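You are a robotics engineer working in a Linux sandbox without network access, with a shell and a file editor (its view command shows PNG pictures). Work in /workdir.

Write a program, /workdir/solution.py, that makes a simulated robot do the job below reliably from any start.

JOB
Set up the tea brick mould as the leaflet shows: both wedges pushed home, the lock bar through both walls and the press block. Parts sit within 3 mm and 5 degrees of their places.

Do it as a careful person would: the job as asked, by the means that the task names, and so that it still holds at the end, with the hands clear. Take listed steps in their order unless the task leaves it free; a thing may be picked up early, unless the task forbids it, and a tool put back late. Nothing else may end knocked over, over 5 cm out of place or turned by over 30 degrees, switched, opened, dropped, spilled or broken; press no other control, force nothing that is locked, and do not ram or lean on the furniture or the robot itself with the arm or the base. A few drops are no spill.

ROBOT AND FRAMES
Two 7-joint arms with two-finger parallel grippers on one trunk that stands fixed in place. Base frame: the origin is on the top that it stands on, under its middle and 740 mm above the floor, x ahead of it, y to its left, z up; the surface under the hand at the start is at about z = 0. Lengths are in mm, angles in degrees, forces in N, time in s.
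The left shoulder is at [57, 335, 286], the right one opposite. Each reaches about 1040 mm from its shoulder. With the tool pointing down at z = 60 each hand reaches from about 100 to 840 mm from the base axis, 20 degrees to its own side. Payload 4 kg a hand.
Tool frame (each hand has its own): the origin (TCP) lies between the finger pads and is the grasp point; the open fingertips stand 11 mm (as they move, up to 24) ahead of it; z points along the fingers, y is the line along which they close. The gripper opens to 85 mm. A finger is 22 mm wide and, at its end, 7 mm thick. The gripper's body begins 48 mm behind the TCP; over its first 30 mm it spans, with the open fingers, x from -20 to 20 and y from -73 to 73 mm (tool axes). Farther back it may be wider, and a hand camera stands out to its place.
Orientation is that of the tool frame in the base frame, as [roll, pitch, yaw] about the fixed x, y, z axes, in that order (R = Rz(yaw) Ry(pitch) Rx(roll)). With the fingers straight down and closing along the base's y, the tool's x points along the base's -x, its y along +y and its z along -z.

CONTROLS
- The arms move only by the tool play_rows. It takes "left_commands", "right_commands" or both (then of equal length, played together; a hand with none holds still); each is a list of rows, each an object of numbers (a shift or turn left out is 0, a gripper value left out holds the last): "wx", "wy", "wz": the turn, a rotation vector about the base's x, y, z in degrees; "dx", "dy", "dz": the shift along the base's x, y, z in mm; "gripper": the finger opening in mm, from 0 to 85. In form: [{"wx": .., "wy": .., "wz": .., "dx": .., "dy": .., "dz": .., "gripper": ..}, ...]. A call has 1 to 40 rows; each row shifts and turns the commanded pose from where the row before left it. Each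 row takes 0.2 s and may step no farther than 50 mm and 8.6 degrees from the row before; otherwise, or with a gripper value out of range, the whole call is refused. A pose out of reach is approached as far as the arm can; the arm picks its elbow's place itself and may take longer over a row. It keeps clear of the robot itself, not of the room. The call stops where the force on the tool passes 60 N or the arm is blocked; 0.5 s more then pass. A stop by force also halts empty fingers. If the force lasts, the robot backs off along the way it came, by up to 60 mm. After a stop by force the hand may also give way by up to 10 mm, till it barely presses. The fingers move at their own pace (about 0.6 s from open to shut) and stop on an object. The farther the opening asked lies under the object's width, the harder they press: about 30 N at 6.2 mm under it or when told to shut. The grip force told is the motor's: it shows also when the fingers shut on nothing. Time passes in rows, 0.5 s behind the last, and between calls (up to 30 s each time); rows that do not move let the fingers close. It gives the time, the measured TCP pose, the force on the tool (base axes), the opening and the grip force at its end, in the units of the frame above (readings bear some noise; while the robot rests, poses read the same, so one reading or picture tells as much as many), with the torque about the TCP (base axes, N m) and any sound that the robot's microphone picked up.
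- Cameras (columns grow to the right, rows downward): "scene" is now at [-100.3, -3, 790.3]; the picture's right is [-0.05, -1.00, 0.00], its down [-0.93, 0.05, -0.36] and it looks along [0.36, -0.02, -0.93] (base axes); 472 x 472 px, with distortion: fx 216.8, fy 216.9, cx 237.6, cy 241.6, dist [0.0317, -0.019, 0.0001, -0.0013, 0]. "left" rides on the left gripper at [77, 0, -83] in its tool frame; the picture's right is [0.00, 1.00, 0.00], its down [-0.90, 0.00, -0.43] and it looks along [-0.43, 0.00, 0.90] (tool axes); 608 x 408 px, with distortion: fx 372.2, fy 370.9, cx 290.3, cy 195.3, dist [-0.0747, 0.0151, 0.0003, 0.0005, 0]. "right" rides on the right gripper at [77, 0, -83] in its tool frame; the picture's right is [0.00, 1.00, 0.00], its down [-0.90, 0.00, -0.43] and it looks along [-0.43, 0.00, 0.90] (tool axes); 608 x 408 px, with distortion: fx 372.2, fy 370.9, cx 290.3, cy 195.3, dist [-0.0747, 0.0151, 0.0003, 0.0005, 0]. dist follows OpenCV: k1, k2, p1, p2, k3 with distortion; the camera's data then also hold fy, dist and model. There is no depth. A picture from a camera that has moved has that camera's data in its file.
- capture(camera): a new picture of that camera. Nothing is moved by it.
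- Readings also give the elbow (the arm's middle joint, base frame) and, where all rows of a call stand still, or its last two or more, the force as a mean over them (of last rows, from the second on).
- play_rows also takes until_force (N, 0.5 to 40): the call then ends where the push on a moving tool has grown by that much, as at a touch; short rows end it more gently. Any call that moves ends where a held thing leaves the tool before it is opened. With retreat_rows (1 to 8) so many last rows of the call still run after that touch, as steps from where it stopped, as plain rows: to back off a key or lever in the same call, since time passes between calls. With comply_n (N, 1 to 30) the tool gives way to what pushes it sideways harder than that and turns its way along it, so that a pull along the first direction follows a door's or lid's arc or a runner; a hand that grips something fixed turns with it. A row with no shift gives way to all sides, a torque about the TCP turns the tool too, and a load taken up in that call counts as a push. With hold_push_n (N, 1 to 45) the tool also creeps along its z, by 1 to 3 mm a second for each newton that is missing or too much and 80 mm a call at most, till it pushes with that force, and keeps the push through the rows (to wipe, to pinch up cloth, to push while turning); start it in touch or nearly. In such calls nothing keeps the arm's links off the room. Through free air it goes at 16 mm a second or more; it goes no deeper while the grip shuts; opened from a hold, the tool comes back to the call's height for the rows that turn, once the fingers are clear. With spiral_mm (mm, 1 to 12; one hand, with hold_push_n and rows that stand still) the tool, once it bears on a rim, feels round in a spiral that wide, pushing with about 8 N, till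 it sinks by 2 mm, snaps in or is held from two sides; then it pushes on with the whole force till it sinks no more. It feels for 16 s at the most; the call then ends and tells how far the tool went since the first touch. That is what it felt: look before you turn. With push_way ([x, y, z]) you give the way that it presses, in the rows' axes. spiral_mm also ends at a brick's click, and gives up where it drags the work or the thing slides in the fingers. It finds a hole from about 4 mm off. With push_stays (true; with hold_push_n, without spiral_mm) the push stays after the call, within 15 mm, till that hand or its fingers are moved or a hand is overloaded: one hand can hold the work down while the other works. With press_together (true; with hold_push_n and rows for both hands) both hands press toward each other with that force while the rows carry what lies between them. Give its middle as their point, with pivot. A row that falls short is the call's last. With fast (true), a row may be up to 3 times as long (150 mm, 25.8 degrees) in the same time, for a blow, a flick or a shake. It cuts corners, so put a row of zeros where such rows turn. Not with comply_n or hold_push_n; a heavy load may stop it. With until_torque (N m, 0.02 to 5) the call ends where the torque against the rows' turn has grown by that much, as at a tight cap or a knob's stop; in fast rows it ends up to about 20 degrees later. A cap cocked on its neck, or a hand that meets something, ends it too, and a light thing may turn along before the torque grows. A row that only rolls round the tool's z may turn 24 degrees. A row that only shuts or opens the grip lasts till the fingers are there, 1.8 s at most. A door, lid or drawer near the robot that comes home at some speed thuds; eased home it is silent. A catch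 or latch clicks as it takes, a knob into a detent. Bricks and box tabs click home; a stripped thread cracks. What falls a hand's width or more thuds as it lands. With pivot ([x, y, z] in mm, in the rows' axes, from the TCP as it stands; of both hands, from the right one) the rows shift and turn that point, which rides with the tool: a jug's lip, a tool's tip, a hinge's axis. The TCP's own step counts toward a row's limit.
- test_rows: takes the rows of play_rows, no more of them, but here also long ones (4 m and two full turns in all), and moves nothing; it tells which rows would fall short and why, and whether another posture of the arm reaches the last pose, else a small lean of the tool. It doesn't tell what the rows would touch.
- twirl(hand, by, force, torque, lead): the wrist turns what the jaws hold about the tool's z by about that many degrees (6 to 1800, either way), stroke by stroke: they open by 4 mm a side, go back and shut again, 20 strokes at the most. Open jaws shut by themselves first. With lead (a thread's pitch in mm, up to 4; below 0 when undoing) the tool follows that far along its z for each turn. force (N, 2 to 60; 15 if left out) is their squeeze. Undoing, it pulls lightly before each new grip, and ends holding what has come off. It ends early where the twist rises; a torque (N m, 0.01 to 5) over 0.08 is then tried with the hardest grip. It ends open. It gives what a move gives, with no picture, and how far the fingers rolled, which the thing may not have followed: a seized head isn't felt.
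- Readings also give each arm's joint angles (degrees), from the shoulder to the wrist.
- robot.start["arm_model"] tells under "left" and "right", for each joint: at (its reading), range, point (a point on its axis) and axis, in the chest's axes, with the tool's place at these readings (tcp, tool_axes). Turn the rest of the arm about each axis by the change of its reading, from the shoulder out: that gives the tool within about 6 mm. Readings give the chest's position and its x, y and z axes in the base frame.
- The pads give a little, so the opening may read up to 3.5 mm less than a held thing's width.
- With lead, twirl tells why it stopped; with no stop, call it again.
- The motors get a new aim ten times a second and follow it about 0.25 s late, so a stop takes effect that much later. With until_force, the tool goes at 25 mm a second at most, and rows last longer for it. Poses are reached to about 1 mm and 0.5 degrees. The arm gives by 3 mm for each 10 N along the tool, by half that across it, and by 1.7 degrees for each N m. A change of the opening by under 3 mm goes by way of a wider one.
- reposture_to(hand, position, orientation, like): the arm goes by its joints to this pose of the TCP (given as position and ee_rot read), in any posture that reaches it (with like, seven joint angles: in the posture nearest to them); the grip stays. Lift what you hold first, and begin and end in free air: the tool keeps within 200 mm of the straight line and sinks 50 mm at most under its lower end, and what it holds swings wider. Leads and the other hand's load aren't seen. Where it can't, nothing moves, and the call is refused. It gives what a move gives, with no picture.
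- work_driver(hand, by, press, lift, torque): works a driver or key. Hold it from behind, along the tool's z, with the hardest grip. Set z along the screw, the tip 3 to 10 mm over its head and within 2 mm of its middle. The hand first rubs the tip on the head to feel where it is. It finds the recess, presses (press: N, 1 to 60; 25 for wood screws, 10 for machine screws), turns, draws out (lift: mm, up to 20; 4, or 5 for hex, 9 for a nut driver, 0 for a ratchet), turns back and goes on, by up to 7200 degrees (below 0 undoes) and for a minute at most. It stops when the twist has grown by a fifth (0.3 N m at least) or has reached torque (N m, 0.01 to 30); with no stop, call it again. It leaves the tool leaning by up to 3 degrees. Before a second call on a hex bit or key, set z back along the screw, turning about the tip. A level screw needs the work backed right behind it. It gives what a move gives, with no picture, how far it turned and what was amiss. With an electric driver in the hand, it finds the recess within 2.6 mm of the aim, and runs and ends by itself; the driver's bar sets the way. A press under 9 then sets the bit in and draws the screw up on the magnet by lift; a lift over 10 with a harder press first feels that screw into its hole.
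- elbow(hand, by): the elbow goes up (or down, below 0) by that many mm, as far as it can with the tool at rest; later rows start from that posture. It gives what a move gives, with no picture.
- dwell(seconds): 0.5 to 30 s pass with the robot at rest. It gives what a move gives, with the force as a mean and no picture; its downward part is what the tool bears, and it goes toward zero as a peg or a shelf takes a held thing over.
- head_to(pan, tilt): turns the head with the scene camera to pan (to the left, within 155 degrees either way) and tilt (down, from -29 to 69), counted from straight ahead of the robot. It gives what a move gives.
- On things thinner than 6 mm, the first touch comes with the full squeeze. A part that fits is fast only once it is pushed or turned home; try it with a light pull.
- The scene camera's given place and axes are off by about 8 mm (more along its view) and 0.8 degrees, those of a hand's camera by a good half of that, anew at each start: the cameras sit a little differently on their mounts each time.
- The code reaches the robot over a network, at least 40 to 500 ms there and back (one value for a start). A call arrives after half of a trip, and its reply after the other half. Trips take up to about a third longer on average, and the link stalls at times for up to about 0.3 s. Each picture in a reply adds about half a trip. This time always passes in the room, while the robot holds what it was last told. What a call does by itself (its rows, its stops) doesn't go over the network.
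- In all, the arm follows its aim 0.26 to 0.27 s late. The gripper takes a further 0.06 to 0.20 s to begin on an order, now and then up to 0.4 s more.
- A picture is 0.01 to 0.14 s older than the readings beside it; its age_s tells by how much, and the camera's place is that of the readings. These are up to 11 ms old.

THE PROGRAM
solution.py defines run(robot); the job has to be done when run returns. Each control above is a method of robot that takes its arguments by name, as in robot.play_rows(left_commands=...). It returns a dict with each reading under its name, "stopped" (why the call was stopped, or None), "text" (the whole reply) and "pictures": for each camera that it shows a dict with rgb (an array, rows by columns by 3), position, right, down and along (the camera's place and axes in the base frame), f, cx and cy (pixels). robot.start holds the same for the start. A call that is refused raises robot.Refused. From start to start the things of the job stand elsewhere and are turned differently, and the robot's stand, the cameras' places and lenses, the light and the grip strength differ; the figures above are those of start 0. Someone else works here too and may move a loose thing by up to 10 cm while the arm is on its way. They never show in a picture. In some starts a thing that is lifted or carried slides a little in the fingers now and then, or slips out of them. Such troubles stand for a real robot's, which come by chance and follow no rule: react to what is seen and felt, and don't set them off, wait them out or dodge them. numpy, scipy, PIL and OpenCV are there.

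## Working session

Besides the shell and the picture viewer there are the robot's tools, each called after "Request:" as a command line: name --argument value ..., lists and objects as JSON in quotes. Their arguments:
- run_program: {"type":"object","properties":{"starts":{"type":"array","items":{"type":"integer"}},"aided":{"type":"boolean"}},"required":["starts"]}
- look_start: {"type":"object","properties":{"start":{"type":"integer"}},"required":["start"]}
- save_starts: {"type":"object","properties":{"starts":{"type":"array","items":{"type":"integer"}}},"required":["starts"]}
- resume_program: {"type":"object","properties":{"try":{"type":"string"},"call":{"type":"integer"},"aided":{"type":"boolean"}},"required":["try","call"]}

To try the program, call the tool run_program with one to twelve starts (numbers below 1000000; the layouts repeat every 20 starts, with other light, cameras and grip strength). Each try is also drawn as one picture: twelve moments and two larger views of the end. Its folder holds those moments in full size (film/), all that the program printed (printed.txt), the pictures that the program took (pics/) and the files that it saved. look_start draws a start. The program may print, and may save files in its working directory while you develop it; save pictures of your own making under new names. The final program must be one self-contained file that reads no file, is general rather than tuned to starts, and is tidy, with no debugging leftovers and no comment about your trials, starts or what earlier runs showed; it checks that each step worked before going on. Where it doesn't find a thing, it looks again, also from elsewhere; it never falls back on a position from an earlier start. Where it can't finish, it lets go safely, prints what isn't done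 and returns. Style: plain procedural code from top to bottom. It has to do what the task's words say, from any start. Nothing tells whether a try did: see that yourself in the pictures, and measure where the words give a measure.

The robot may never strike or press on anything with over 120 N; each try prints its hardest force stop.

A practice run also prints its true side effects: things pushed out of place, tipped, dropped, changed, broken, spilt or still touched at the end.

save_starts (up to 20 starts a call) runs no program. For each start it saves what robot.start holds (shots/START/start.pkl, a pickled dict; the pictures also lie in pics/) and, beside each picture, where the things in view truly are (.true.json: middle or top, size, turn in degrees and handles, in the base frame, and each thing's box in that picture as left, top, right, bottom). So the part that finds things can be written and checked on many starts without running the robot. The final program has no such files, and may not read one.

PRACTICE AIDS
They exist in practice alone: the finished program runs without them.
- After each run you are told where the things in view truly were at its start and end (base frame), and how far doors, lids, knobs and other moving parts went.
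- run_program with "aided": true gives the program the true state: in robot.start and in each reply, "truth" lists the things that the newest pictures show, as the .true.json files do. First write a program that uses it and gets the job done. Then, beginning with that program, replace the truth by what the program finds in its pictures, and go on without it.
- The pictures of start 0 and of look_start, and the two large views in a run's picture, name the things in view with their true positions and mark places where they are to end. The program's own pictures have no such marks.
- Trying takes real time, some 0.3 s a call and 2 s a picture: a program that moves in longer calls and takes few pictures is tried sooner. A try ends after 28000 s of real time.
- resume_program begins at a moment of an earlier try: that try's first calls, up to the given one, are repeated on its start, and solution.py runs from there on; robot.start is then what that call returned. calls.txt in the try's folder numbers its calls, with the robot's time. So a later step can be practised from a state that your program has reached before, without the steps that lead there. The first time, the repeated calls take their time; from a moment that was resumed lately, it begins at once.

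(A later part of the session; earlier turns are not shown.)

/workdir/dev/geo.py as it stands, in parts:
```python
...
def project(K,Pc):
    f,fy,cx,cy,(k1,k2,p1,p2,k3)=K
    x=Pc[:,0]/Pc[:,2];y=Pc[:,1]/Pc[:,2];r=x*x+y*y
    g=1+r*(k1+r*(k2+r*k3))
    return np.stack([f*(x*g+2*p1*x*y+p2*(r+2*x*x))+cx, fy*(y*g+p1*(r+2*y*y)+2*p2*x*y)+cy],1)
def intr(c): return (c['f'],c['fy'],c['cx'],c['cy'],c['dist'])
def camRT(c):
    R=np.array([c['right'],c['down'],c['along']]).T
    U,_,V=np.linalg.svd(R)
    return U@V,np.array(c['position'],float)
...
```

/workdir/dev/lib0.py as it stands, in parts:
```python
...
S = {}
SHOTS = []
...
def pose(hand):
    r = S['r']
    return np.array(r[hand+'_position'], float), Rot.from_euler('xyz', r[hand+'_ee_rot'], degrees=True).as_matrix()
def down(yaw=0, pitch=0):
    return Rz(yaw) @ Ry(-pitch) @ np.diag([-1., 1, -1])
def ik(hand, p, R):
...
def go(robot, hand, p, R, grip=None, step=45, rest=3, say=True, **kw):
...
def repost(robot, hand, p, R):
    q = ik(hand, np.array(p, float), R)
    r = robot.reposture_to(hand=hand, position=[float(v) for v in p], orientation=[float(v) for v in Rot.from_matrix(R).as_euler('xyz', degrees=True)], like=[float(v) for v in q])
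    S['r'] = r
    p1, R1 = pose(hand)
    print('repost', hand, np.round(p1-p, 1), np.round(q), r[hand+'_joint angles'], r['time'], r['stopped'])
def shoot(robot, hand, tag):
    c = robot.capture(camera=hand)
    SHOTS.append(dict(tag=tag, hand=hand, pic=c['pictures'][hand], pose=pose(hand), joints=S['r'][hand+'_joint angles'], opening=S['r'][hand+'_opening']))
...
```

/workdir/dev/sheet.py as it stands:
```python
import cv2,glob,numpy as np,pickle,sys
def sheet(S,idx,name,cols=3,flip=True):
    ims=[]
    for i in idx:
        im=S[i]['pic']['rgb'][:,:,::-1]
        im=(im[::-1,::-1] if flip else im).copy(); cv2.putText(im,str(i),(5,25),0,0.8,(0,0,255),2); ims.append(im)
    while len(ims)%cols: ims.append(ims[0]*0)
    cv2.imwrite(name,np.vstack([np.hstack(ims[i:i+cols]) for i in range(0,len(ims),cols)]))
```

View /workdir/pics/s1.png

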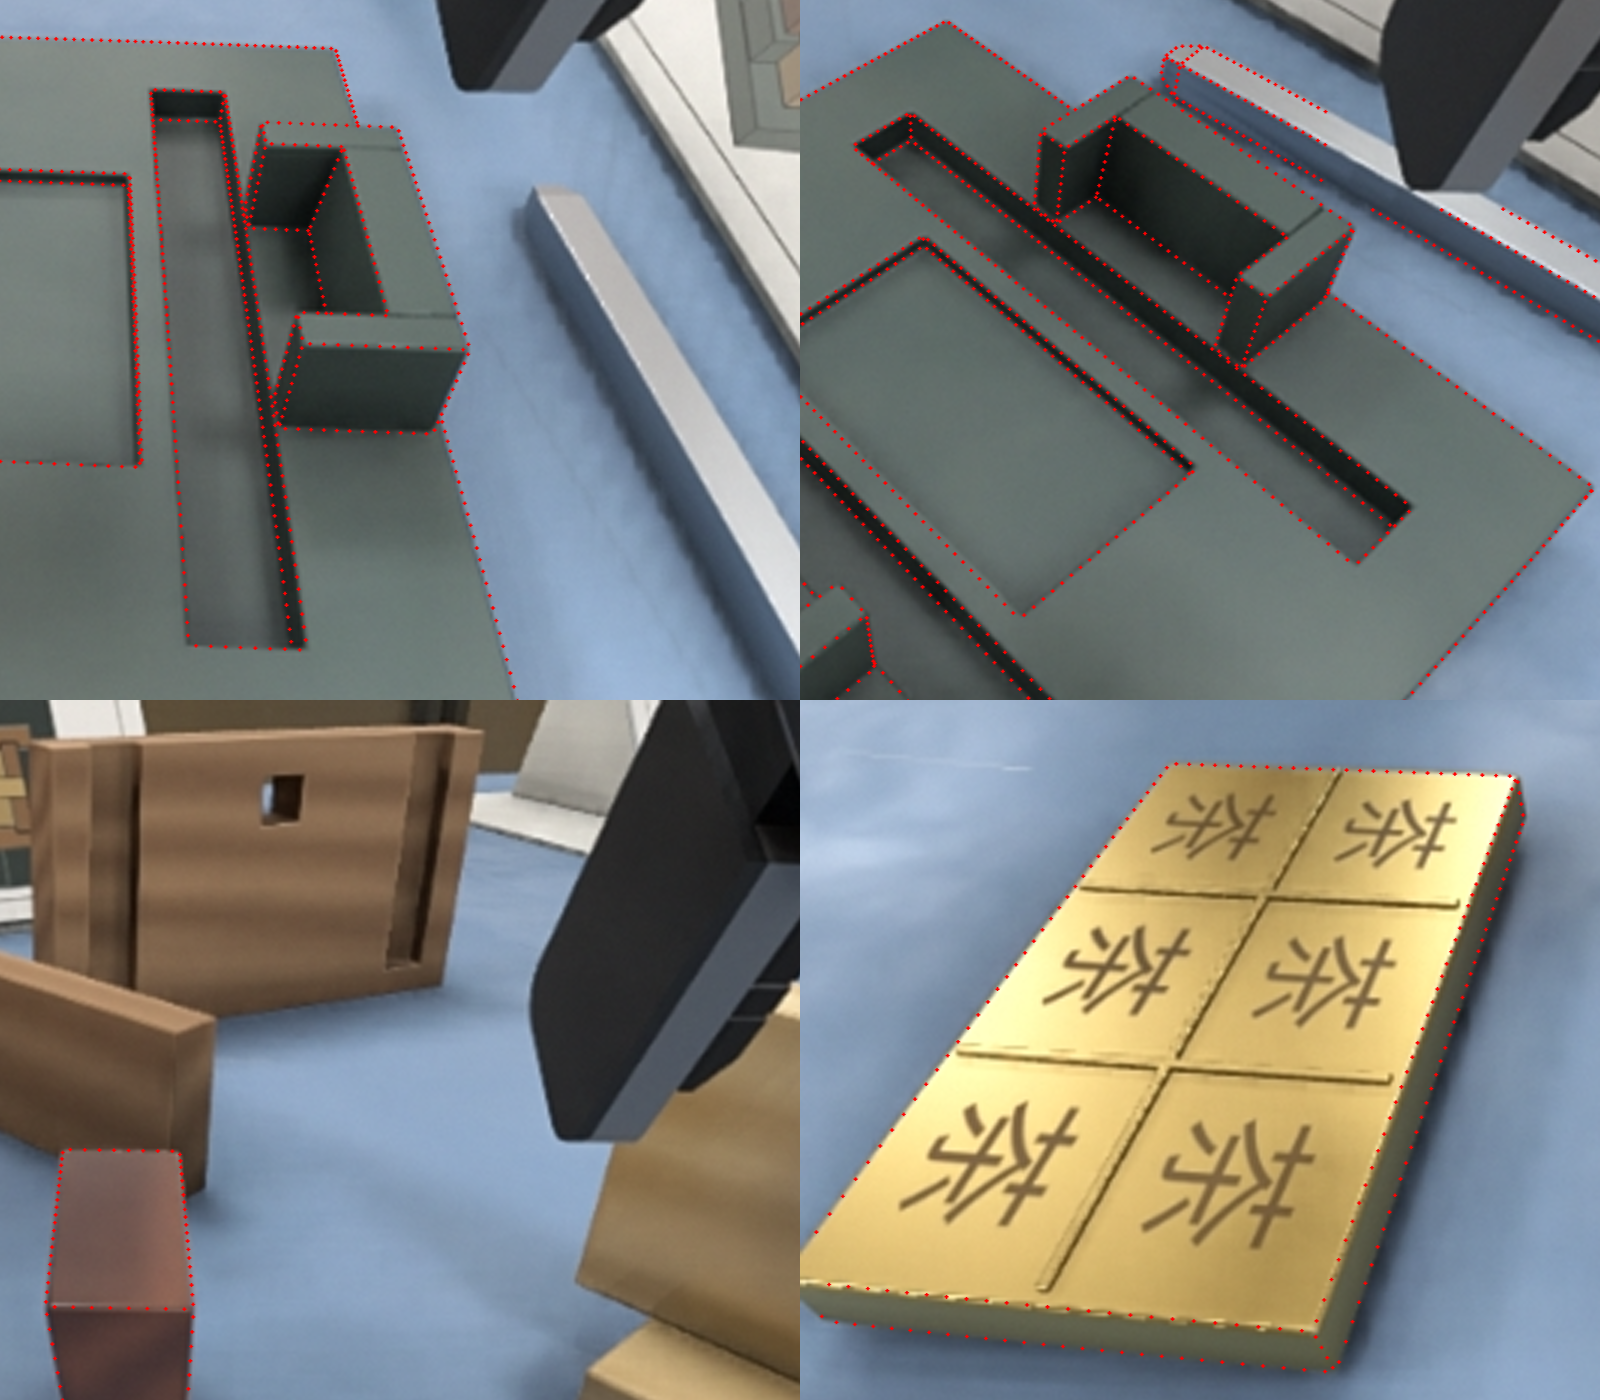

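```bash
cd /workdir; cat dev/lib0.py > solution.py; cat >> solution.py <<'E'
def run(robot):
    S['r'] = robot.start
    np.set_printoptions(precision=2, suppress=True)
    h = 'right'
    repost(robot, 'left', [300, 650, 350], down(180+53))
    R = down(-90)
    repost(robot, h, [300, 0, 200], R)
    cmd = np.array([300, 0, 200.])
    def step(d, n=1, rest=3, **kw):
        d = np.array(d, float)
        r = robot.play_rows(right_commands=[dict(dx=d[0]/n, dy=d[1]/n, dz=d[2]/n)]*n+[dict(dx=0)]*rest, **kw)
        S['r'] = r; cmd[:] += d
        p, Q = pose(h)
        print(d, n, rest, 'p-cmd', p-cmd, Rot.from_matrix(Q@R.T).as_rotvec(degrees=True), r[h+'_wrist_force'], r['time'])
    step([0,0,0]); step([0,0,0]); step([0,0,-80], 2); step([0,0,0]); step([0,0,0]); step([0,0,80], 2); step([0,0,-80], 16)
    for k in range(3):
        for s in (1, -1):
            for i in range(5): step(np.eye(3)[k]*.4*s)
    for i in range(6): step([0,0,-5], 2)
    for i in range(3): step([0,0,5], 2)
    for i in range(3): step([0,0,-5], 2, until_force=5)
    for i in range(3): step([30,0,0], 2)
    for i in range(3): step([-30,0,0], 2)
    for i in range(3): step([0,30,0], 2)
    for i in range(3): step([0,-30,0], 2, 0)
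    step([0,0,0])
    print(S['r']['text'])
    for g in (85, 70, 55, 40, 30, 20, 12, 0):
        S['r'] = robot.play_rows(right_commands=[dict(gripper=g)]*4)
        print(g, S['r']['right_opening'], S['r']['right_grip_force'], S['r']['right_position'], S['r']['time'])
        shoot(robot, h, 'g%d' % g)
    print(robot.test_rows(right_commands=[dict(dx=100), dict(dx=600), dict(wz=300)]))
    pickle.dump(SHOTS, open('shots.pkl', 'wb'))
E
```

```text
(no output)
```

Request:
run_program --starts '[1]' --aided true

```text
start 1: the program ran to its end; ended at 135 s after 81 calls; force stops 0; side effects: none; picture: runs/006_start1/film.png
truly, at the start (base frame, mm): iron mould bed middle [311.0, 29.0, 19.0], turned -93.0 degrees; brass pattern plate middle [136.0, 92.0, 6.0], turned -2.0 degrees; long mould wall middle [419.0, 245.0, 36.0], turned -91.0 degrees; short mould wall middle [178.0, 307.0, 18.0], turned 63.0 degrees; dark wedge middle [200.0, 209.0, 19.0], turned -137.0 degrees; long mould wall middle [358.0, -226.0, 36.0], turned -90.0 degrees; short mould wall middle [289.0, -139.0, 18.0], turned 110.0 degrees; dark wedge middle [196.0, -103.0, 19.0], turned -26.0 degrees; press block middle [138.0, -200.0, 31.0], turned 16.0 degrees; steel lock bar middle [429.0, 8.0, 5.0], turned 3.0 degrees; brick mould leaflet middle [555.0, -46.0, 133.0], turned -92.0 degrees
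truly, at the end (base frame, mm): iron mould bed middle [311.0, 29.0, 19.0], turned -93.0 degrees; brass pattern plate middle [136.0, 92.0, 6.0], turned -2.0 degrees; long mould wall middle [419.0, 245.0, 36.0], turned -91.0 degrees; short mould wall middle [178.0, 307.0, 18.0], turned 63.0 degrees; dark wedge middle [200.0, 209.0, 19.0], turned -137.0 degrees; long mould wall middle [358.0, -226.0, 36.0], turned -90.0 degrees; short mould wall middle [289.0, -139.0, 18.0], turned 110.0 degrees; dark wedge middle [196.0, -103.0, 19.0], turned -26.0 degrees; press block middle [138.0, -200.0, 31.0], turned 16.0 degrees; steel lock bar middle [429.0, 8.0, 5.0], turned 3.0 degrees; brick mould leaflet middle [555.0, -46.0, 133.0], turned -92.0 degrees
0.4, 38.0, 36.3]
right_elbow: [190.3, -159.0, 647.4]
right joints allow a turn about the tool's z of: [270.0, -200.0]
chest position: [0.0, -0.0, 285.6]
chest axes: [[1.0, 0.0, 0.0], [0.0, 1.0, 0.0], [0.0, 0.0, 1.0]]
head pan, tilt: [-0.2, 61.9]
85 85.2 0.1 [298.7, 0.5, 89.7] 119.7
70 70.5 0.0 [298.6, 0.5, 89.7] 122.0
55 55.2 0.2 [298.6, 0.5, 89.6] 124.2
40 40.6 0.1 [298.6, 0.5, 89.6] 126.3
30 30.3 0.1 [298.6, 0.5, 89.6] 128.4
20 20.3 0.0 [298.6, 0.5, 89.5] 130.5
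12 12.3 0.0 [298.6, 0.5, 89.5] 132.7
0 0.2 23.9 [298.6, 0.5, 89.5] 134.8
{'stopped': None, 'text': 'right hand would fall short: row 2, 3 (row 2: joint 4 at its end (1 is at the shoulder); short by 291.0 mm and 0.0 degrees; no clear posture reaches the last pose from here)', 'right hand would fall short': 'row 2, 3 (row 2: joint 4 at its end (1 is at the shoulder); short by 291.0 mm and 0.0 degrees; no clear posture reaches the last pose from here)', 'truth': [{'name': 'iron mould bed', 'centre': [311.0, 29.0, 19.0], 'size': [170.0, 140.0, 38.0], 'yaw': -93.0, 'tilt': 0, 'foot_top_z': [0.0, 38.0]}, {'name': 'brass pattern plate', 'centre': [136.0, 92.0, 6.0], 'size': [83.0, 53.0, 11.0], 'yaw': -2.0, 'tilt': 0, 'foot_top_z': [0.0, 11.0]}, {'name': 'long mould wall', 'centre': [419.0, 245.0, 36.0], 'size': [130.0, 15.0, 72.0], 'yaw': -91.0, 'tilt': 0, 'foot_top_z': [0.0, 72.0]}, {'name': 'short mould wall', 'centre': [178.0, 307.0, 18.0], 'size': [12.0, 63.0, 36.0], 'yaw': 63.0, 'tilt': 0, 'foot_top_z': [0.0, 36.0]}, {'name': 'dark wedge', 'centre': [200.0, 209.0, 19.0], 'size': [40.0, 16.0, 38.0], 'yaw': -137.0, 'tilt': 0, 'foot_top_z': [0.0, 38.0]}, {'name': 'long mould wall', 'centre': [358.0, -226.0, 36.0], 'size': [130.0, 15.0, 72.0], 'yaw': -90.0, 'tilt': 0, 'foot_top_z': [0.0, 72.0]}, {'name': 'short mould wall', 'centre': [289.0, -139.0, 18.0], 'size': [12.0, 63.0, 36.0], 'yaw': 110.0, 'tilt': 0, 'foot_top_z': [0.0, 36.0]}, {'name': 'dark wedge', 'centre': [196.0, -103.0, 19.0], 'size': [40.0, 16.0, 38.0], 'yaw': -26.0, 'tilt': 0, 'foot_top_z': [0.0, 38.0]}, {'name': 'press block', 'centre': [138.0, -200.0, 31.0], 'size': [108.0, 53.0, 62.0], 'yaw': 16.0, 'tilt': 0, 'foot_top_z': [0.0, 62.0]}, {'name': 'steel lock bar', 'centre': [429.0, 8.0, 5.0], 'size': [10.0, 130.0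, 10.0], 'yaw': 3.0, 'tilt': 0, 'foot_top_z': [0.0, 10.0]}, {'name': 'brick mould leaflet', 'centre': [555.0, -46.0, 133.0], 'size': [420.0, 193.0, 265.0], 'yaw': -92.0, 'tilt': 0, 'foot_top_z': [0.0, 265.0]}], 'pictures': {}}
```

```bash
cd /workdir; cut -c1-700 runs/006_start1/printed.txt
```

```text
repost left [-0.1 -0.1 -0.5] [-53.  12.   0.  85.  -0.  83.   0.] [-52.7, 12.0, 0.7, 85.0, -0.1, 82.9, 0.5] 8.6 None
repost right [ 0.2  0.3 -0.1] [ 54.  20.   0. 103.  -0.  57.  36.] [53.5, 20.2, -0.5, 102.7, 0.3, 57.1, 35.8] 14.8 None
[0. 0. 0.] 1 3 p-cmd [0.2 0.2 0. ] [-0.1  0.  -0. ] [0.2, 0.0, -0.1] 16.4
[0. 0. 0.] 1 3 p-cmd [0.2 0.2 0. ] [-0.1  0.  -0. ] [-0.2, -0.4, 0.2] 17.9
[  0.   0. -80.] 2 3 p-cmd [0.2 2.  0.3] [-0.2  0.  -0. ] [-0.6, -0.3, 0.3] 19.7
[0. 0. 0.] 1 3 p-cmd [0.3 2.  0.4] [-0.1  0.  -0. ] [-0.1, 1.0, -0.4] 21.4
[0. 0. 0.] 1 3 p-cmd [0.3 2.  0.4] [-0.1  0.  -0. ] [0.1, -0.8, -0.7] 22.9
[ 0.  0. 80.] 2 3 p-cmd [ 0.2  3.1 -1.6] [-0.1  0.  -0. ] [-0.6, -0.2, 0.1] 24.7
[  0.   0. -80.] 16 3 p-cmd [-0.8 -0.6  0.3] [-0.1  0.  -0. ] [-0.7, 0.2, 0.6] 29.2
[0.4 0.  0. ] 1 3 p-cmd [-0.1 -0.6  1.5] [-0.1  0.  -0. ] [0.8, 0.2, -0.1] 30.8
[0.4 0.  0. ] 1 3 p-cmd [ 0.7 -0.9  0.4] [-0.1  0.  -0. ] [-0.4, -0.1, 0.2] 32.4
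[0.4 0.  0. ] 1 3 p-cmd [ 0.3 -0.9  0.4] [-0.1  0.  -0. ] [-0.4, -0.3, -0.2] 33.9
[0.4 0.  0. ] 1 3 p-cmd [ 0.7 -0.8  0.3] [-0.2  0.  -0. ] [0.2, 1.5, 0.5] 35.5
[0.4 0.  0. ] 1 3 p-cmd [1.1 0.3 0.2] [-0.2  0.  -0. ] [0.0, -0.4, 0.9] 37.0
[-0.4 -0.  -0. ] 1 3 p-cmd [0.6 0.2 0.3] [-0.1  0.  -0. ] [-0.4, 0.1, -0.5] 38.6
[-0.4 -0.  -0. ] 1 3 p-cmd [ 0.1  0.1 -0.9] [-0.1  0.  -0. ] [-0.1, 1.0, -0.2] 40.2
[-0.4 -0.  -0. ] 1 3 p-cmd [ 0.5  0.1 -0.9] [-0.1  0.  -0. ] [0.1, 0.3, -0.5] 41.7
[-0.4 -0.  -0. ] 1 3 p-cmd [ 0.9  0.1 -0.9] [-0.1  0.  -0. ] [0.3, -0.3, -0.4] 43.3
[-0.4 -0.  -0. ] 1 3 p-cmd [ 1.3  0.1 -0.9] [-0.1  0.  -0. ] [-0.7, 0.1, 0.2] 44.8
[0.  0.4 0. ] 1 3 p-cmd [ 0.4 -0.3 -0.1] [-0.1  0.  -0. ] [0.6, -0.1, 0.4] 46.4
[0.  0.4 0. ] 1 3 p-cmd [ 0.3 -0.8 -0.2] [-0.1  0.  -0. ] [0.6, 0.3, 0.8] 48.0
[0.  0.4 0. ] 1 3 p-cmd [ 0.6 -0.4 -0.1] [-0.2  0.  -0. ] [-0.5, 0.8, 0.3] 49.5
[0.  0.4 0. ] 1 3 p-cmd [ 0.5  0.3 -0.3] [-0.1  0.  -0. ] [0.0, 0.3, -0.2] 51.1
[0.  0.4 0. ] 1 3 p-cmd [ 0.5 -0.1 -0.3] [-0.1  0.  -0. ] [-0.1, 0.2, 0.1] 52.6
[-0.  -0.4 -0. ] 1 3 p-cmd [-0.7  0.3 -0.2] [-0.1  0.  -0. ] [-0.1, 0.1, 0.0] 54.2
[-0.  -0.4 -0. ] 1 3 p-cmd [-0.7  0.7 -0.3] [-0.1  0.  -0. ] [0.0, -0.1, 1.0] 55.8
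[-0.  -0.4 -0. ] 1 3 p-cmd [ 0.3  1.3 -0.2] [-0.2  0.  -0. ] [0.0, 0.6, 1.0] 57.3
[-0.  -0.4 -0. ] 1 3 p-cmd [ 0.2  0.5 -0.2] [-0.1  0.  -0. ] [-0.4, -0.2, 0.3] 58.9
[-0.  -0.4 -0. ] 1 3 p-cmd [-0.5  1.1 -0.3] [-0.1  0.  -0. ] [-0.7, -0.7, -0.6] 60.4
[0.  0.  0.4] 1 3 p-cmd [-0.7 -0.   0.2] [-0.1  0.  -0. ] [0.1, 0.2, 0.0] 62.0
[0.  0.  0.4] 1 3 p-cmd [-0.7  1.   0.8] [-0.1  0.  -0. ] [0.7, -0.5, 0.8] 63.5
[0.  0.  0.4] 1 3 p-cmd [-0.7  0.9  0.3] [-0.1  0.  -0. ] [0.2, 0.3, 0.7] 65.1
[0.  0.  0.4] 1 3 p-cmd [ 0.3  0.8 -0.2] [-0.2  0.  -0. ] [0.0, 0.0, 0.6] 66.7
[0.  0.  0.4] 1 3 p-cmd [ 0.3  0.8 -0.5] [-0.1  0.  -0. ] [0.9, -0.2, -0.3] 68.2
[-0.  -0.  -0.4] 1 3 p-cmd [ 0.3  0.8 -0.1] [-0.1  0.  -0. ] [-0.1, 0.2, 0.8] 69.8
[-0.  -0.  -0.4] 1 3 p-cmd [0.3 0.8 0.3] [-0.1  0.  -0. ] [0.2, 1.1, 0.0] 71.4
[-0.  -0.  -0.4] 1 3 p-cmd [0.3 0.8 0.7] [-0.1  0.  -0. ] [-0.6, -0.2, 0.0] 72.9
[-0.  -0.  -0.4] 1 3 p-cmd [0.3 0.7 0. ] [-0.1  0.  -0. ] [0.2, 0.5, -0.3] 74.5
[-0.  -0.  -0.4] 1 3 p-cmd [ 0.4 -0.  -0.7] [-0.1  0.  -0. ] [0.5, -0.2, 0.5] 76.0
[ 0.  0. -5.] 2 3 p-cmd [0.8 0.1 0. ] [-0.2  0.  -0. ] [0.1, 0.4, 1.0] 77.8
[ 0.  0. -5.] 2 3 p-cmd [-0.1 -0.   0.1] [-0.1  0.  -0. ] [0.2, 0.0, -0.1] 79.6
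[ 0.  0. -5.] 2 3 p-cmd [-0.2  0.2  1.2] [-0.1  0.  -0. ] [0.3, -0.1, 0.2] 81.3
[ 0.  0. -5.] 2 3 p-cmd [-0.3 -0.8  1.2] [-0.1  0.  -0. ] [-0.7, -0.8, 0.1] 83.1
[ 0.  0. -5.] 2 3 p-cmd [-0.3 -0.4  0.5] [-0.1  0.  -0. ] [0.0, -0.6, 0.5] 84.9
[ 0.  0. -5.] 2 3 p-cmd [-0.1 -0.2 -0.5] [-0.2  0.  -0. ] [-0.9, 0.2, 0.3] 86.6
[0. 0. 5.] 2 3 p-cmd [-0.7 -0.6  0.7] [-0.1  0.  -0. ] [-0.4, -0.5, 0.5] 88.4
[0. 0. 5.] 2 3 p-cmd [0.3 0.2 0.7] [-0.1  0.  -0. ] [0.1, -0.1, -0.6] 90.1
[0. 0. 5.] 2 3 p-cmd [ 0.1 -0.  -0.9] [-0.1  0.  -0. ] [-0.3, 0.4, -0.9] 91.9
[ 0.  0. -5.] 2 3 p-cmd [ 0.4 -0.1 -0.7] [-0.1  0.  -0. ] [-0.2, -0.2, 0.5] 93.7
[ 0.  0. -5.] 2 3 p-cmd [-0.6  0.3 -0.1] [-0.1  0.  -0. ] [0.8, 0.1, -0.3] 95.4
[ 0.  0. -5.] 2 3 p-cmd [-0.7 -0.   0.1] [-0.1  0.  -0. ] [0.2, 0.0, 0.4] 97.2
[30.  0.  0.] 2 3 p-cmd [ 0.3  0.7 -0.4] [-0.2  0.  -0. ] [-0.3, 0.3, -0.5] 98.9
[30.  0.  0.] 2 3 p-cmd [-0.5  0.3 -1.1] [-0.2  0.  -0. ] [-0.2, 1.0, 0.4] 100.7
[30.  0.  0.] 2 3 p-cmd [ 0.1  0.5 -0.3] [-0.2  0.  -0. ] [-0.2, 0.6, 0.7] 102.4
[-30.   0.   0.] 2 3 p-cmd [-0.4  1.  -0.4] [-0.1  0.  -0. ] [0.2, -0.3, -0.4] 104.2
[-30.   0.   0.] 2 3 p-cmd [-0.9 -0.  -1.5] [-0.1  0.  -0. ] [-0.2, 0.1, -0.7] 106.0
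[-30.   0.   0.] 2 3 p-cmd [ 0.1 -0.  -1.2] [-0.1  0.  -0. ] [0.0, 0.5, -0.1] 107.7
[ 0. 30.  0.] 2 3 p-cmd [0.6 2.6 0.9] [-0.1  0.  -0. ] [-0.3, -0.9, 1.0] 109.5
[ 0. 30.  0.] 2 3 p-cmd [ 1.   1.1 -0.2] [-0.1  0.  -0. ] [-0.5, 0.6, 0.4] 111.4
[ 0. 30.  0.] 2 3 p-cmd [ 0.9  0.4 -0.3] [-0.1  0.  -0. ] [0.1, 0.0, -0.6] 113.1
[  0. -30.   0.] 2 0 p-cmd [-0.6 -1.6 -0.9] [-0.  0. -0.] [-0.8, -0.1, -0.2] 114.3
[  0. -30.   0.] 2 0 p-cmd [-1.6  0.1 -1.1] [-0.1  0.  -0. ] [-0.2, 0.4, 0.8] 115.4
[  0. -30.   0.] 2 0 p-cmd [-1.4  0.5 -0.2] [-0.  0. -0.] [-1.5, -0.3, 0.0] 116.6
[0. 0. 0.] 1 3 p-cmd [-1.4  0.5 -0.3] [-0.1  0.  -0. ] [-0.3, -0.7, 0.1] 118.2
time: 118.2
left_position: [300.0, 649.7, 349.5]
left_ee_rot: [-179.9, -0.1, 52.9]
left_wrist_force: [-0.1, -0.3, 0.1]
left_mean force: [0.12, 0.06, -0.02]
left_moment: [-0.01, -0.04, 0.01]
left_opening: 85.1
left_grip_force: 0.0
left_joint angles: [-52.6, 12.0, 0.7, 85.0, -0.1, 82.9, 0.5]
left_elbow: [109.5, 405.2, 697.1]
right_position: [298.6, 0.5, 89.7]
right_ee_rot: [-180.0, 0.1, 90.0]
right_wrist_force: [-0.3, -0.7, 0.1]
right_mean force: [0.26, 0.32, -0.07]
right_moment: [0.01, -0.01, -0.03]
right_opening: 85.2
right_grip_force: 0.0
right_joint angles: [54.5, 30.8, 0.6, 111.4, -0.4, 38.0, 36.3]
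right_elbow: [190.3, -159.0, 647.4]
right joints allow a turn about the tool's z of: [270.0, -200.0]
chest position: [0.0, -0.0, 285.6]
chest axes: [[1.0, 0.0, 0.0], [0.0, 1.0, 0.0], [0.0, 0.0, 1.0]]
head pan, tilt: [-0.2, 61.9]
85 85.2 0.1 [298.7, 0.5, 89.7] 119.7
70 70.5 0.0 [298.6, 0.5, 89.7] 122.0
55 55.2 0.2 [298.6, 0.5, 89.6] 124.2
40 40.6 0.1 [298.6, 0.5, 89.6] 126.3
30 30.3 0.1 [298.6, 0.5, 89.6] 128.4
20 20.3 0.0 [298.6, 0.5, 89.5] 130.5
12 12.3 0.0 [298.6, 0.5, 89.5] 132.7
0 0.2 23.9 [298.6, 0.5, 89.5] 134.8
{'stopped': None, 'text': 'right hand would fall short: row 2, 3 (row 2: joint 4 at its end (1 is at the shoulder); short by 291.0 mm and 0.0 degrees; no clear posture reaches the last pose from here)', 'right hand would fall short': 'row 2, 3 (row 2: joint 4 at its end (1 is at the shoulder); short by 291.0 mm and 0.0 degrees; no clear posture reaches the last pose from here)', 'truth': [{'name': 'iron mould bed', 'centre': [311.0, 29.0, 19.0], 'size': [170.0, 140.0, 38.0], 'yaw': -93.0, 'tilt': 0, 'foot_top_z': [0.0, 38.0]}, {'name': 'brass pattern plate', 'centre': [136.0, 92.0, 6.0], 'size': [83.0, 53.0, 11.0], 'yaw': -2.0, 'tilt': 0, 'foot_top_z': [0.0, 11.0]}, {'name': 'long mould wall
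```

```bash
cd /workdir; cat dev/lib0.py > solution.py; cat >> solution.py <<'E'
def run(robot):
    S['r'] = robot.start
    repost(robot, 'left', [250, 300, 330], down(180))
    repost(robot, 'right', [250, -80, 230], down(180))
    go(robot, 'right', [250, -80, 230], down(180))
    for g, yaw in ((85, 180), (85, 270), (25, 270), (25, 180)):
        go(robot, 'right', [250, -80, 230], down(yaw), grip=g)
        if g == 85 and yaw == 180:
            R = down(-90, 55)
            al = R @ np.array([-0.4313, 0, 0.9022])
            p = np.array([250, -80, 300.]) - al*330 - R @ np.array([77, 0, -83.])
            print(p, ik('left', p, R))
            repost(robot, 'left', p, R)
        shoot(robot, 'left', 'hand')
        SHOTS[-1]['other'] = pose('right')
    pickle.dump(SHOTS, open('shots.pkl', 'wb'))
E
python - <<'E'
import sys; sys.path.insert(0,'dev')
from sheet import *
S=pickle.load(open('runs/006_start1/shots.pkl','rb'))
T=pickle.load(open('runs/005_start1/shots.pkl','rb'))
sheet(S+T[33:36],[0,2,3,4,6,7,8,9,10],'pics/s1.png')
E
```

```text
(no output)
```

Request:
run_program --starts '[1]' --aided true

```text
start 1: the program ran to its end; ended at 37 s after 12 calls; force stops 0; side effects: none; picture: runs/007_start1/film.png
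truly, at the start (base frame, mm): iron mould bed middle [311.0, 29.0, 19.0], turned -93.0 degrees; brass pattern plate middle [136.0, 92.0, 6.0], turned -2.0 degrees; long mould wall middle [419.0, 245.0, 36.0], turned -91.0 degrees; short mould wall middle [178.0, 307.0, 18.0], turned 63.0 degrees; dark wedge middle [200.0, 209.0, 19.0], turned -137.0 degrees; long mould wall middle [358.0, -226.0, 36.0], turned -90.0 degrees; short mould wall middle [289.0, -139.0, 18.0], turned 110.0 degrees; dark wedge middle [196.0, -103.0, 19.0], turned -26.0 degrees; press block middle [138.0, -200.0, 31.0], turned 16.0 degrees; steel lock bar middle [429.0, 8.0, 5.0], turned 3.0 degrees; brick mould leaflet middle [555.0, -46.0, 133.0], turned -92.0 degrees
truly, at the end (base frame, mm): iron mould bed middle [311.0, 29.0, 19.0], turned -93.0 degrees; brass pattern plate middle [136.0, 92.0, 6.0], turned -2.0 degrees; long mould wall middle [419.0, 245.0, 36.0], turned -91.0 degrees; short mould wall middle [178.0, 307.0, 18.0], turned 63.0 degrees; dark wedge middle [200.0, 209.0, 19.0], turned -137.0 degrees; long mould wall middle [358.0, -226.0, 36.0], turned -90.0 degrees; short mould wall middle [289.0, -139.0, 18.0], turned 110.0 degrees; dark wedge middle [196.0, -103.0, 19.0], turned -26.0 degrees; press block middle [138.0, -200.0, 31.0], turned 16.0 degrees; steel lock bar middle [429.0, 8.0, 5.0], turned 3.0 degrees; brick mould leaflet middle [555.0, -46.0, 133.0], turned -92.0 degrees
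repost left [ 0.3  0.3 -0.1] [  9. -16.   0. 115.   0.  81.  -9.] [7.2, -16.2, -1.0, 115.4, -0.2, 80.8, -8.1] 9.0 None
repost right [0.3 0.3 0.3] [ 53.   6.   0. 115.  -0.  58. -53.] [47.3, 6.5, -6.0, 115.0, 1.0, 58.5, -53.6] 19.7 None
go right [250 -80 230] err [-0.5  0.2  0. ] [-0.2  0.4 -0.3] None [47.1, 6.7, -5.9, 114.8, 0.6, 58.8, -53.6] 21.4
go right [250 -80 230] err [0.2 0.1 0.2] [ 0.3 -0.1  0.2] None [47.0, 6.3, -6.0, 115.3, 0.7, 58.1, -53.0] 22.9
[250.         133.36441687 369.64738997] [-16.64668128 -10.49608808   0.         129.50084218 -51.89804605
  85.82019449 -57.15702356]
repost left [-0.1  0.1  0.2] [-17. -10.   0. 130. -52.  86. -57.] [-13.8, -10.6, 2.7, 129.6, -51.5, 85.5, -57.6] 26.5 None
go right [250 -80 230] err [ 1.1 -0.4  0.6] [ 0.1  0.1 -0.2] None [44.1, 6.6, -9.0, 114.9, 1.0, 58.5, 36.2] 30.6
go right [250 -80 230] err [-0.1 -1.3 -0.2] [0.2 0.  0.3] None [44.1, 6.4, -9.1, 115.3, 1.0, 58.3, 36.7] 32.5
go right [250 -80 230] err [-0.2  1.1 -1. ] [-0.1  0.3 -0.1] None [50.1, 6.7, -2.6, 115.0, 0.1, 58.5, -52.8] 36.6
```

View /workdir/pics/s1.png

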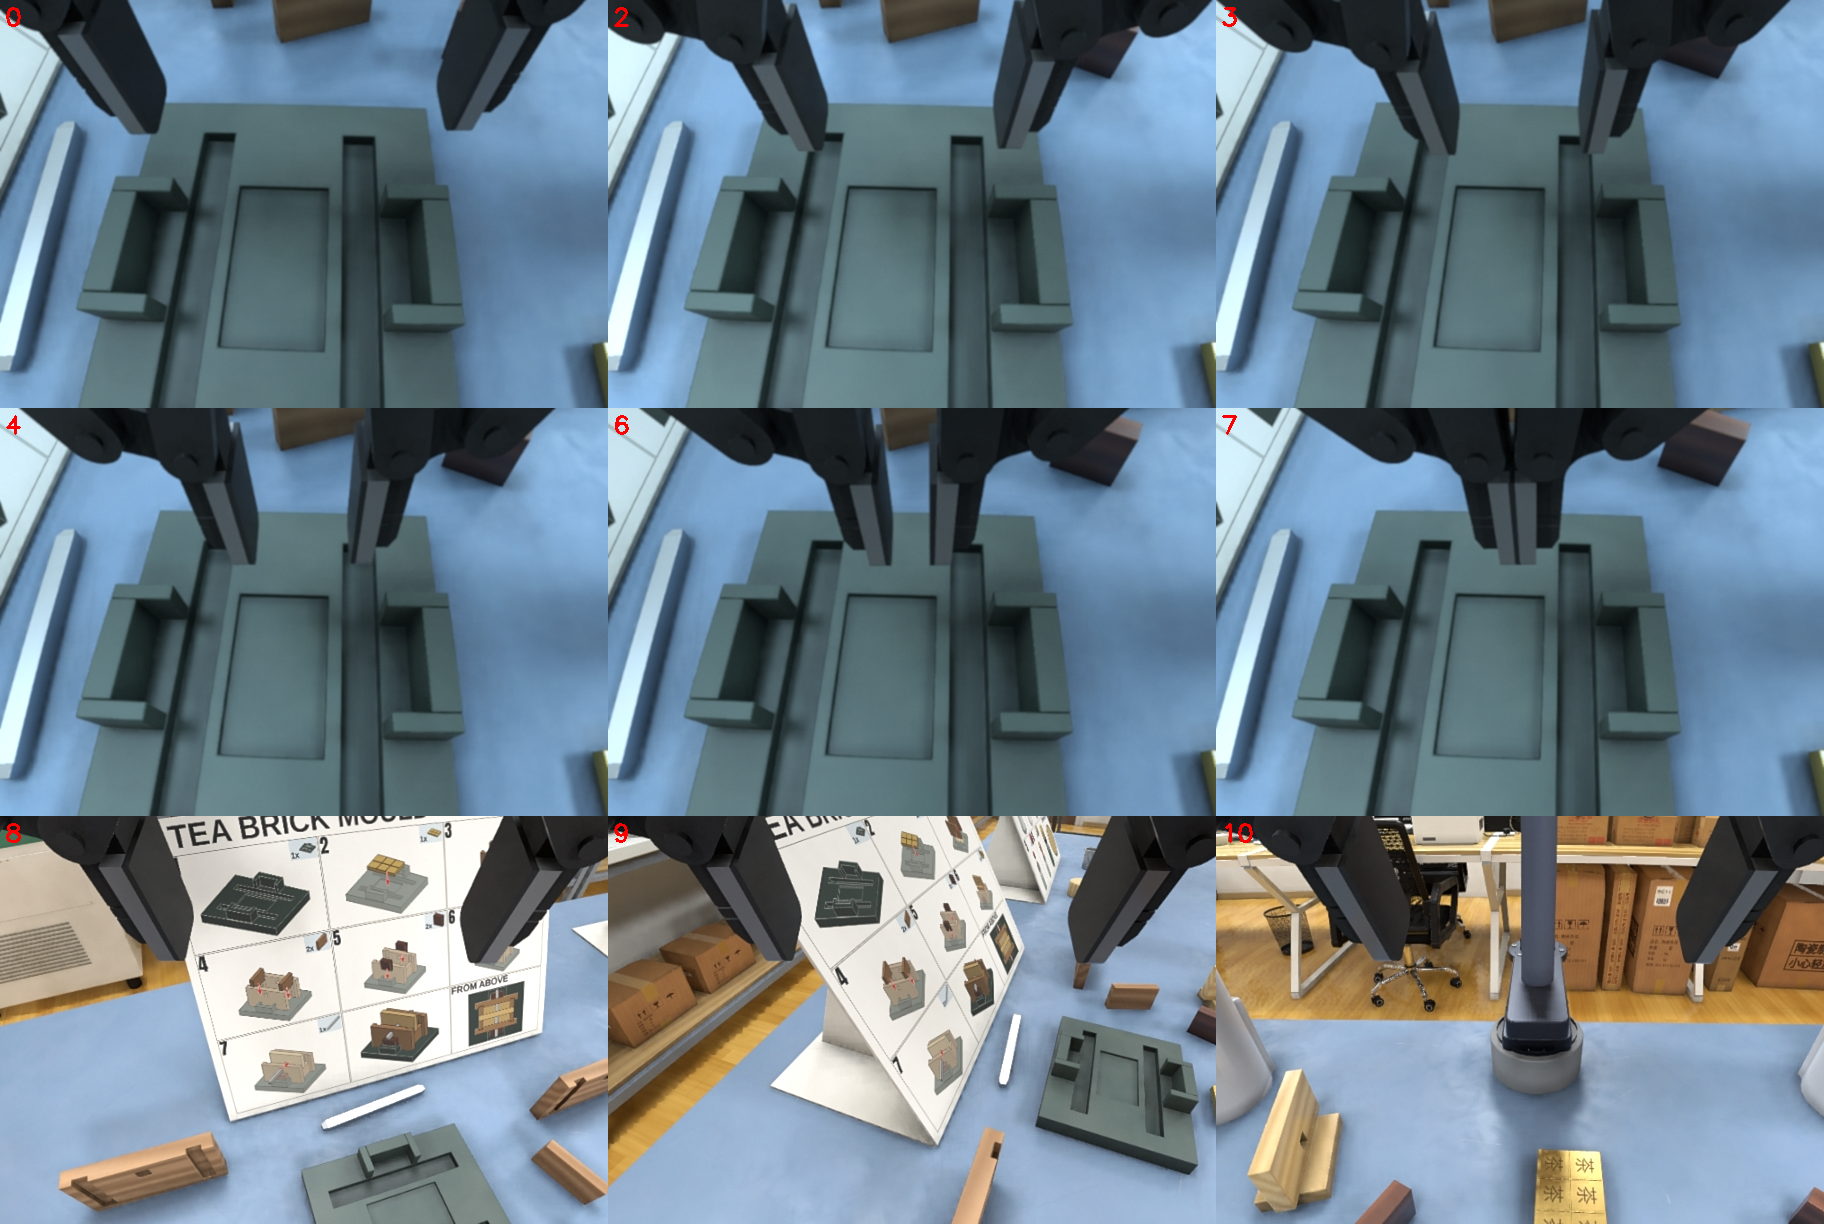

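```bash
cd /workdir; cat > dev/g1.py <<'E'
import sys; sys.path.insert(0,'dev')
from geo import *
import pickle
S=pickle.load(open('runs/007_start1/shots.pkl','rb'))
c=np.array([2.12,1.67,3.17,.19,.37,-.54])
ims=[]
for i,s in enumerate(S):
    R,t=camRT(s['pic']); t=t+R@c[:3]-[1.08,0,-.45]; R=R@Rot.from_rotvec(c[3:6],degrees=True).as_matrix()
    P,Q=s['other']
    u=Q[:,0] if i in(0,3) else Q[:,1]
    a,z=np.meshgrid(np.arange(-130,130,.3),np.arange(-230,40,.3))
    X=P+a.reshape(-1,1)*u+z.reshape(-1,1)*Q[:,2]
    uv=project(intr(s['pic']),(X-t)@R).reshape(*a.shape,2).astype(np.float32)
    im=cv2.remap(s['pic']['rgb'][:,:,::-1],uv[...,0],uv[...,1],cv2.INTER_CUBIC)
    im=(255*(im/255.)**.6).astype(np.uint8)
    for k in range(-120,130,20):
        x=int((k+130)/.3); cv2.line(im,(x,0),(x,2000),(0,255,0),1); cv2.putText(im,str(k),(x,15),0,.5,(0,0,255),1)
    for k in range(-220,40,20):
        x=int((k+230)/.3); cv2.line(im,(0,x),(2000,x),(0,255,0),1); cv2.putText(im,str(k),(0,x),0,.5,(0,0,255),1)
    ims.append(im)
cv2.imwrite('pics/s1.png',np.vstack([np.hstack(ims[:2]),np.hstack(ims[:1:-1])]))
E
python dev/g1.py
```

```text
(no output)
```

View /workdir/pics/s1.png

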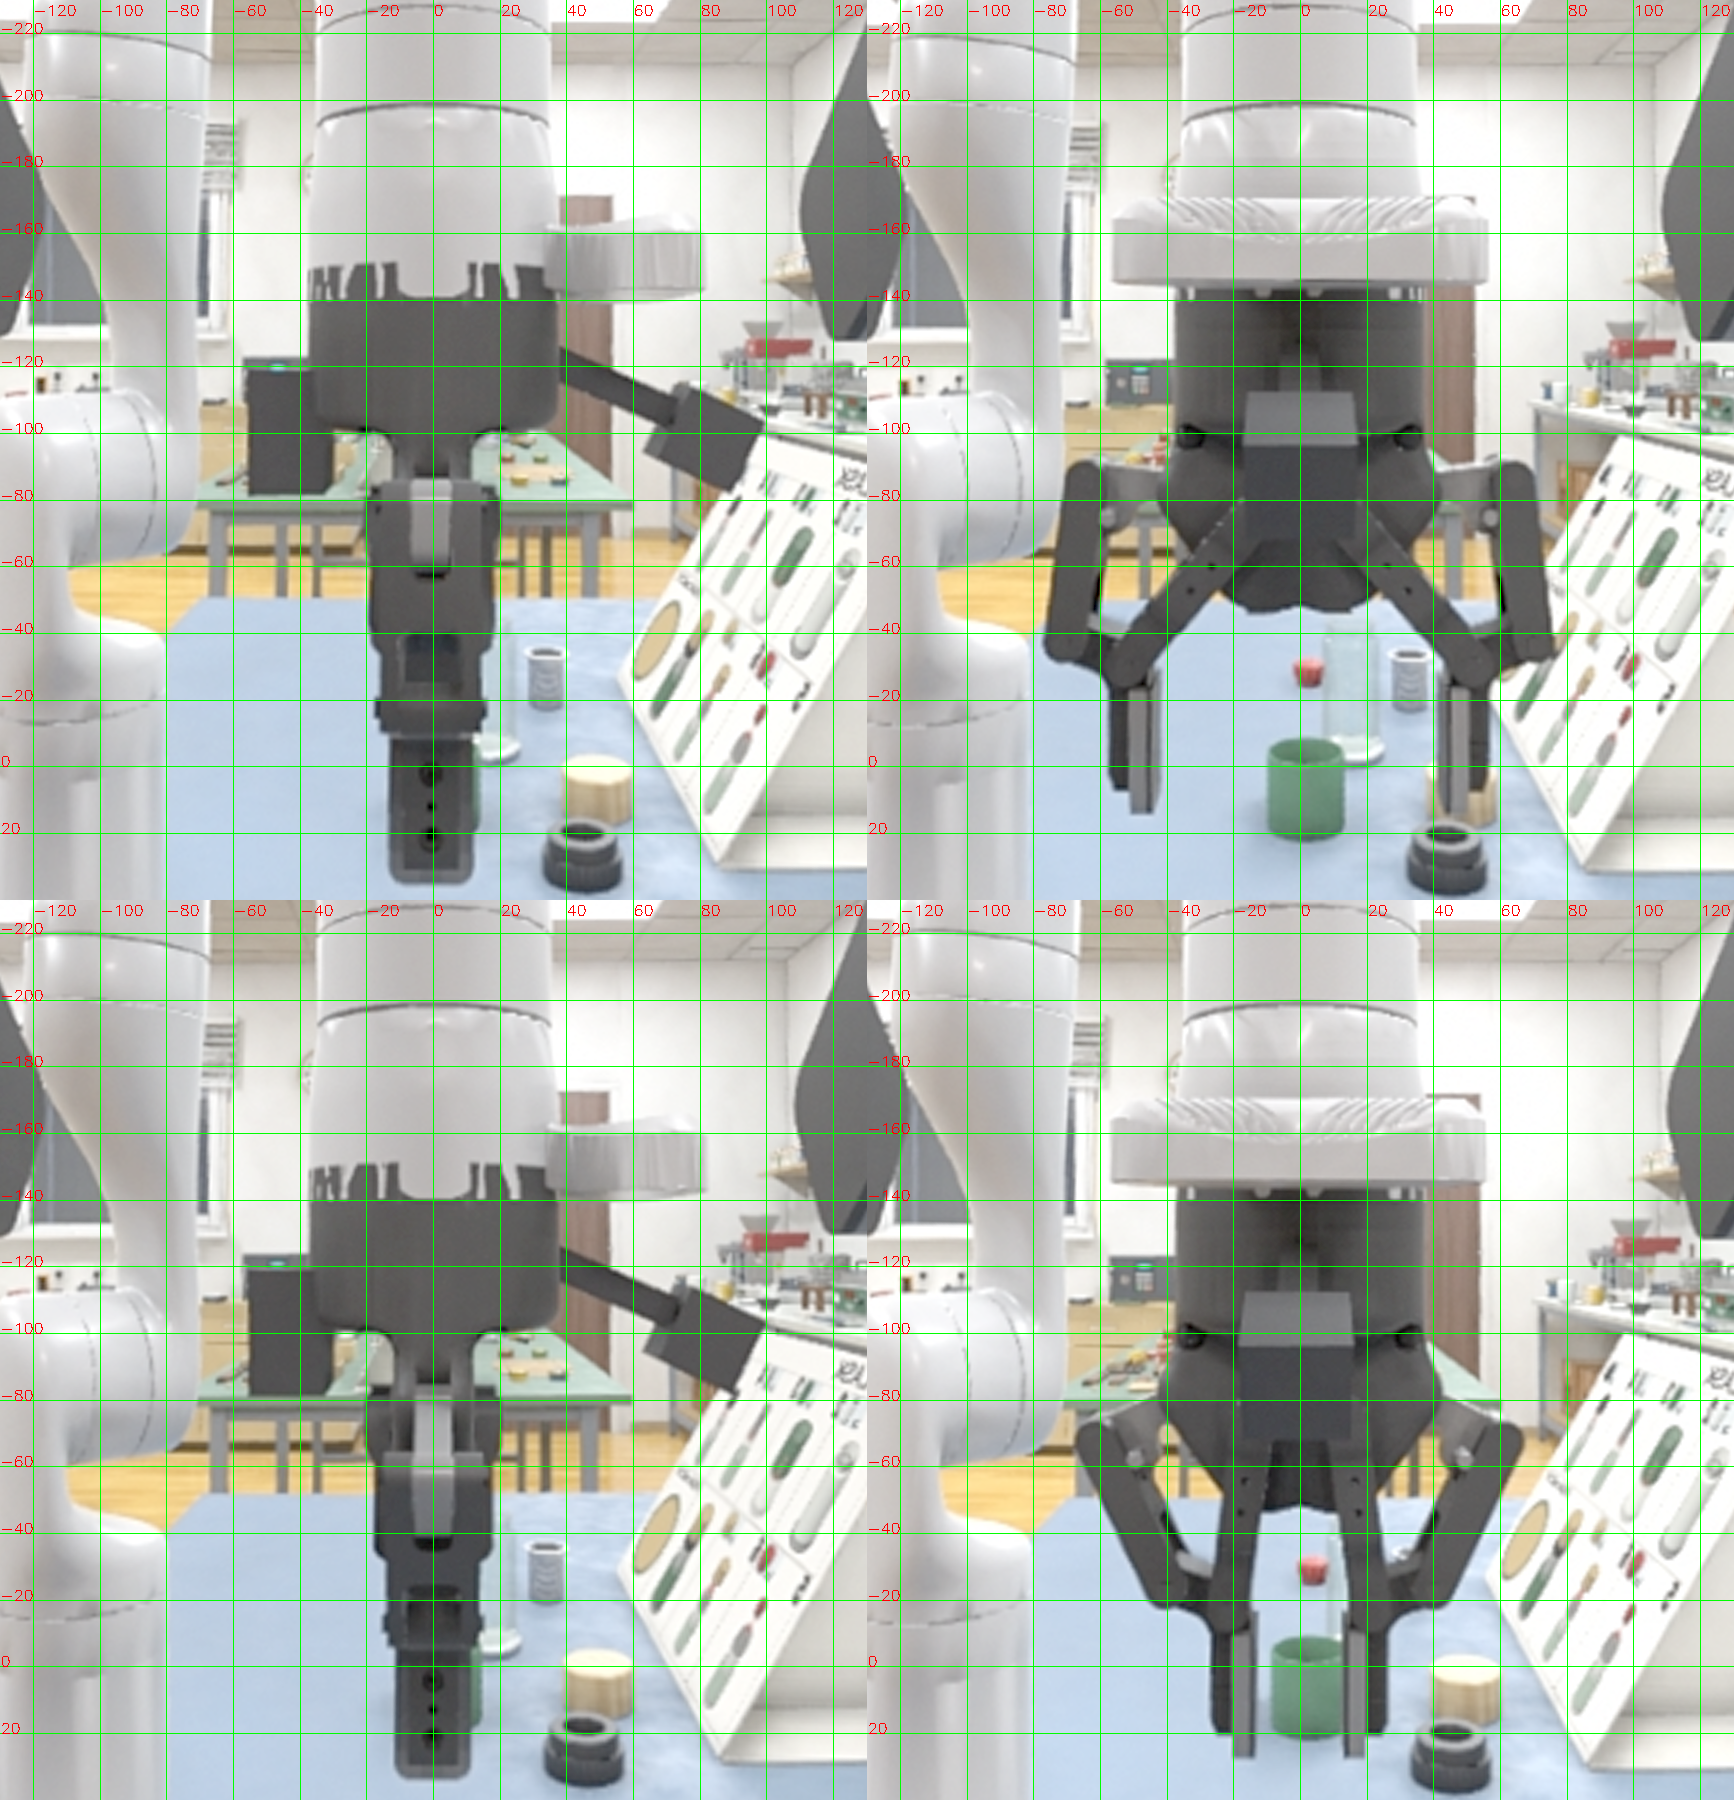

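```bash
cd /workdir; cat dev/lib0.py > solution.py; cat >> solution.py <<'E'
def run(robot):
    S['r'] = robot.start
    for h in ('left', 'right'):
        p, R = pose(h)
        go(robot, h, [p[0], p[1], 400], R, rest=0, say=False)
    R = down(180, -20)
    def view(h, x, y):
        repost(robot, h, np.array([x, y, 520.]) - R @ np.array([77, 0, -83.]), R)
        shoot(robot, h, 'survey')
    view('left', 330, 450); view('right', 330, -450)
    c = robot.capture(camera='scene')
    view('left', 330, 150); view('left', 330, 450); SHOTS.pop()
    view('right', 330, -150)
    pickle.dump(dict(shots=SHOTS, scene=c['pictures']['scene'], truth=c['truth'] + robot.start['truth']), open('shots.pkl', 'wb'))
E
```

```text
(no output)
```

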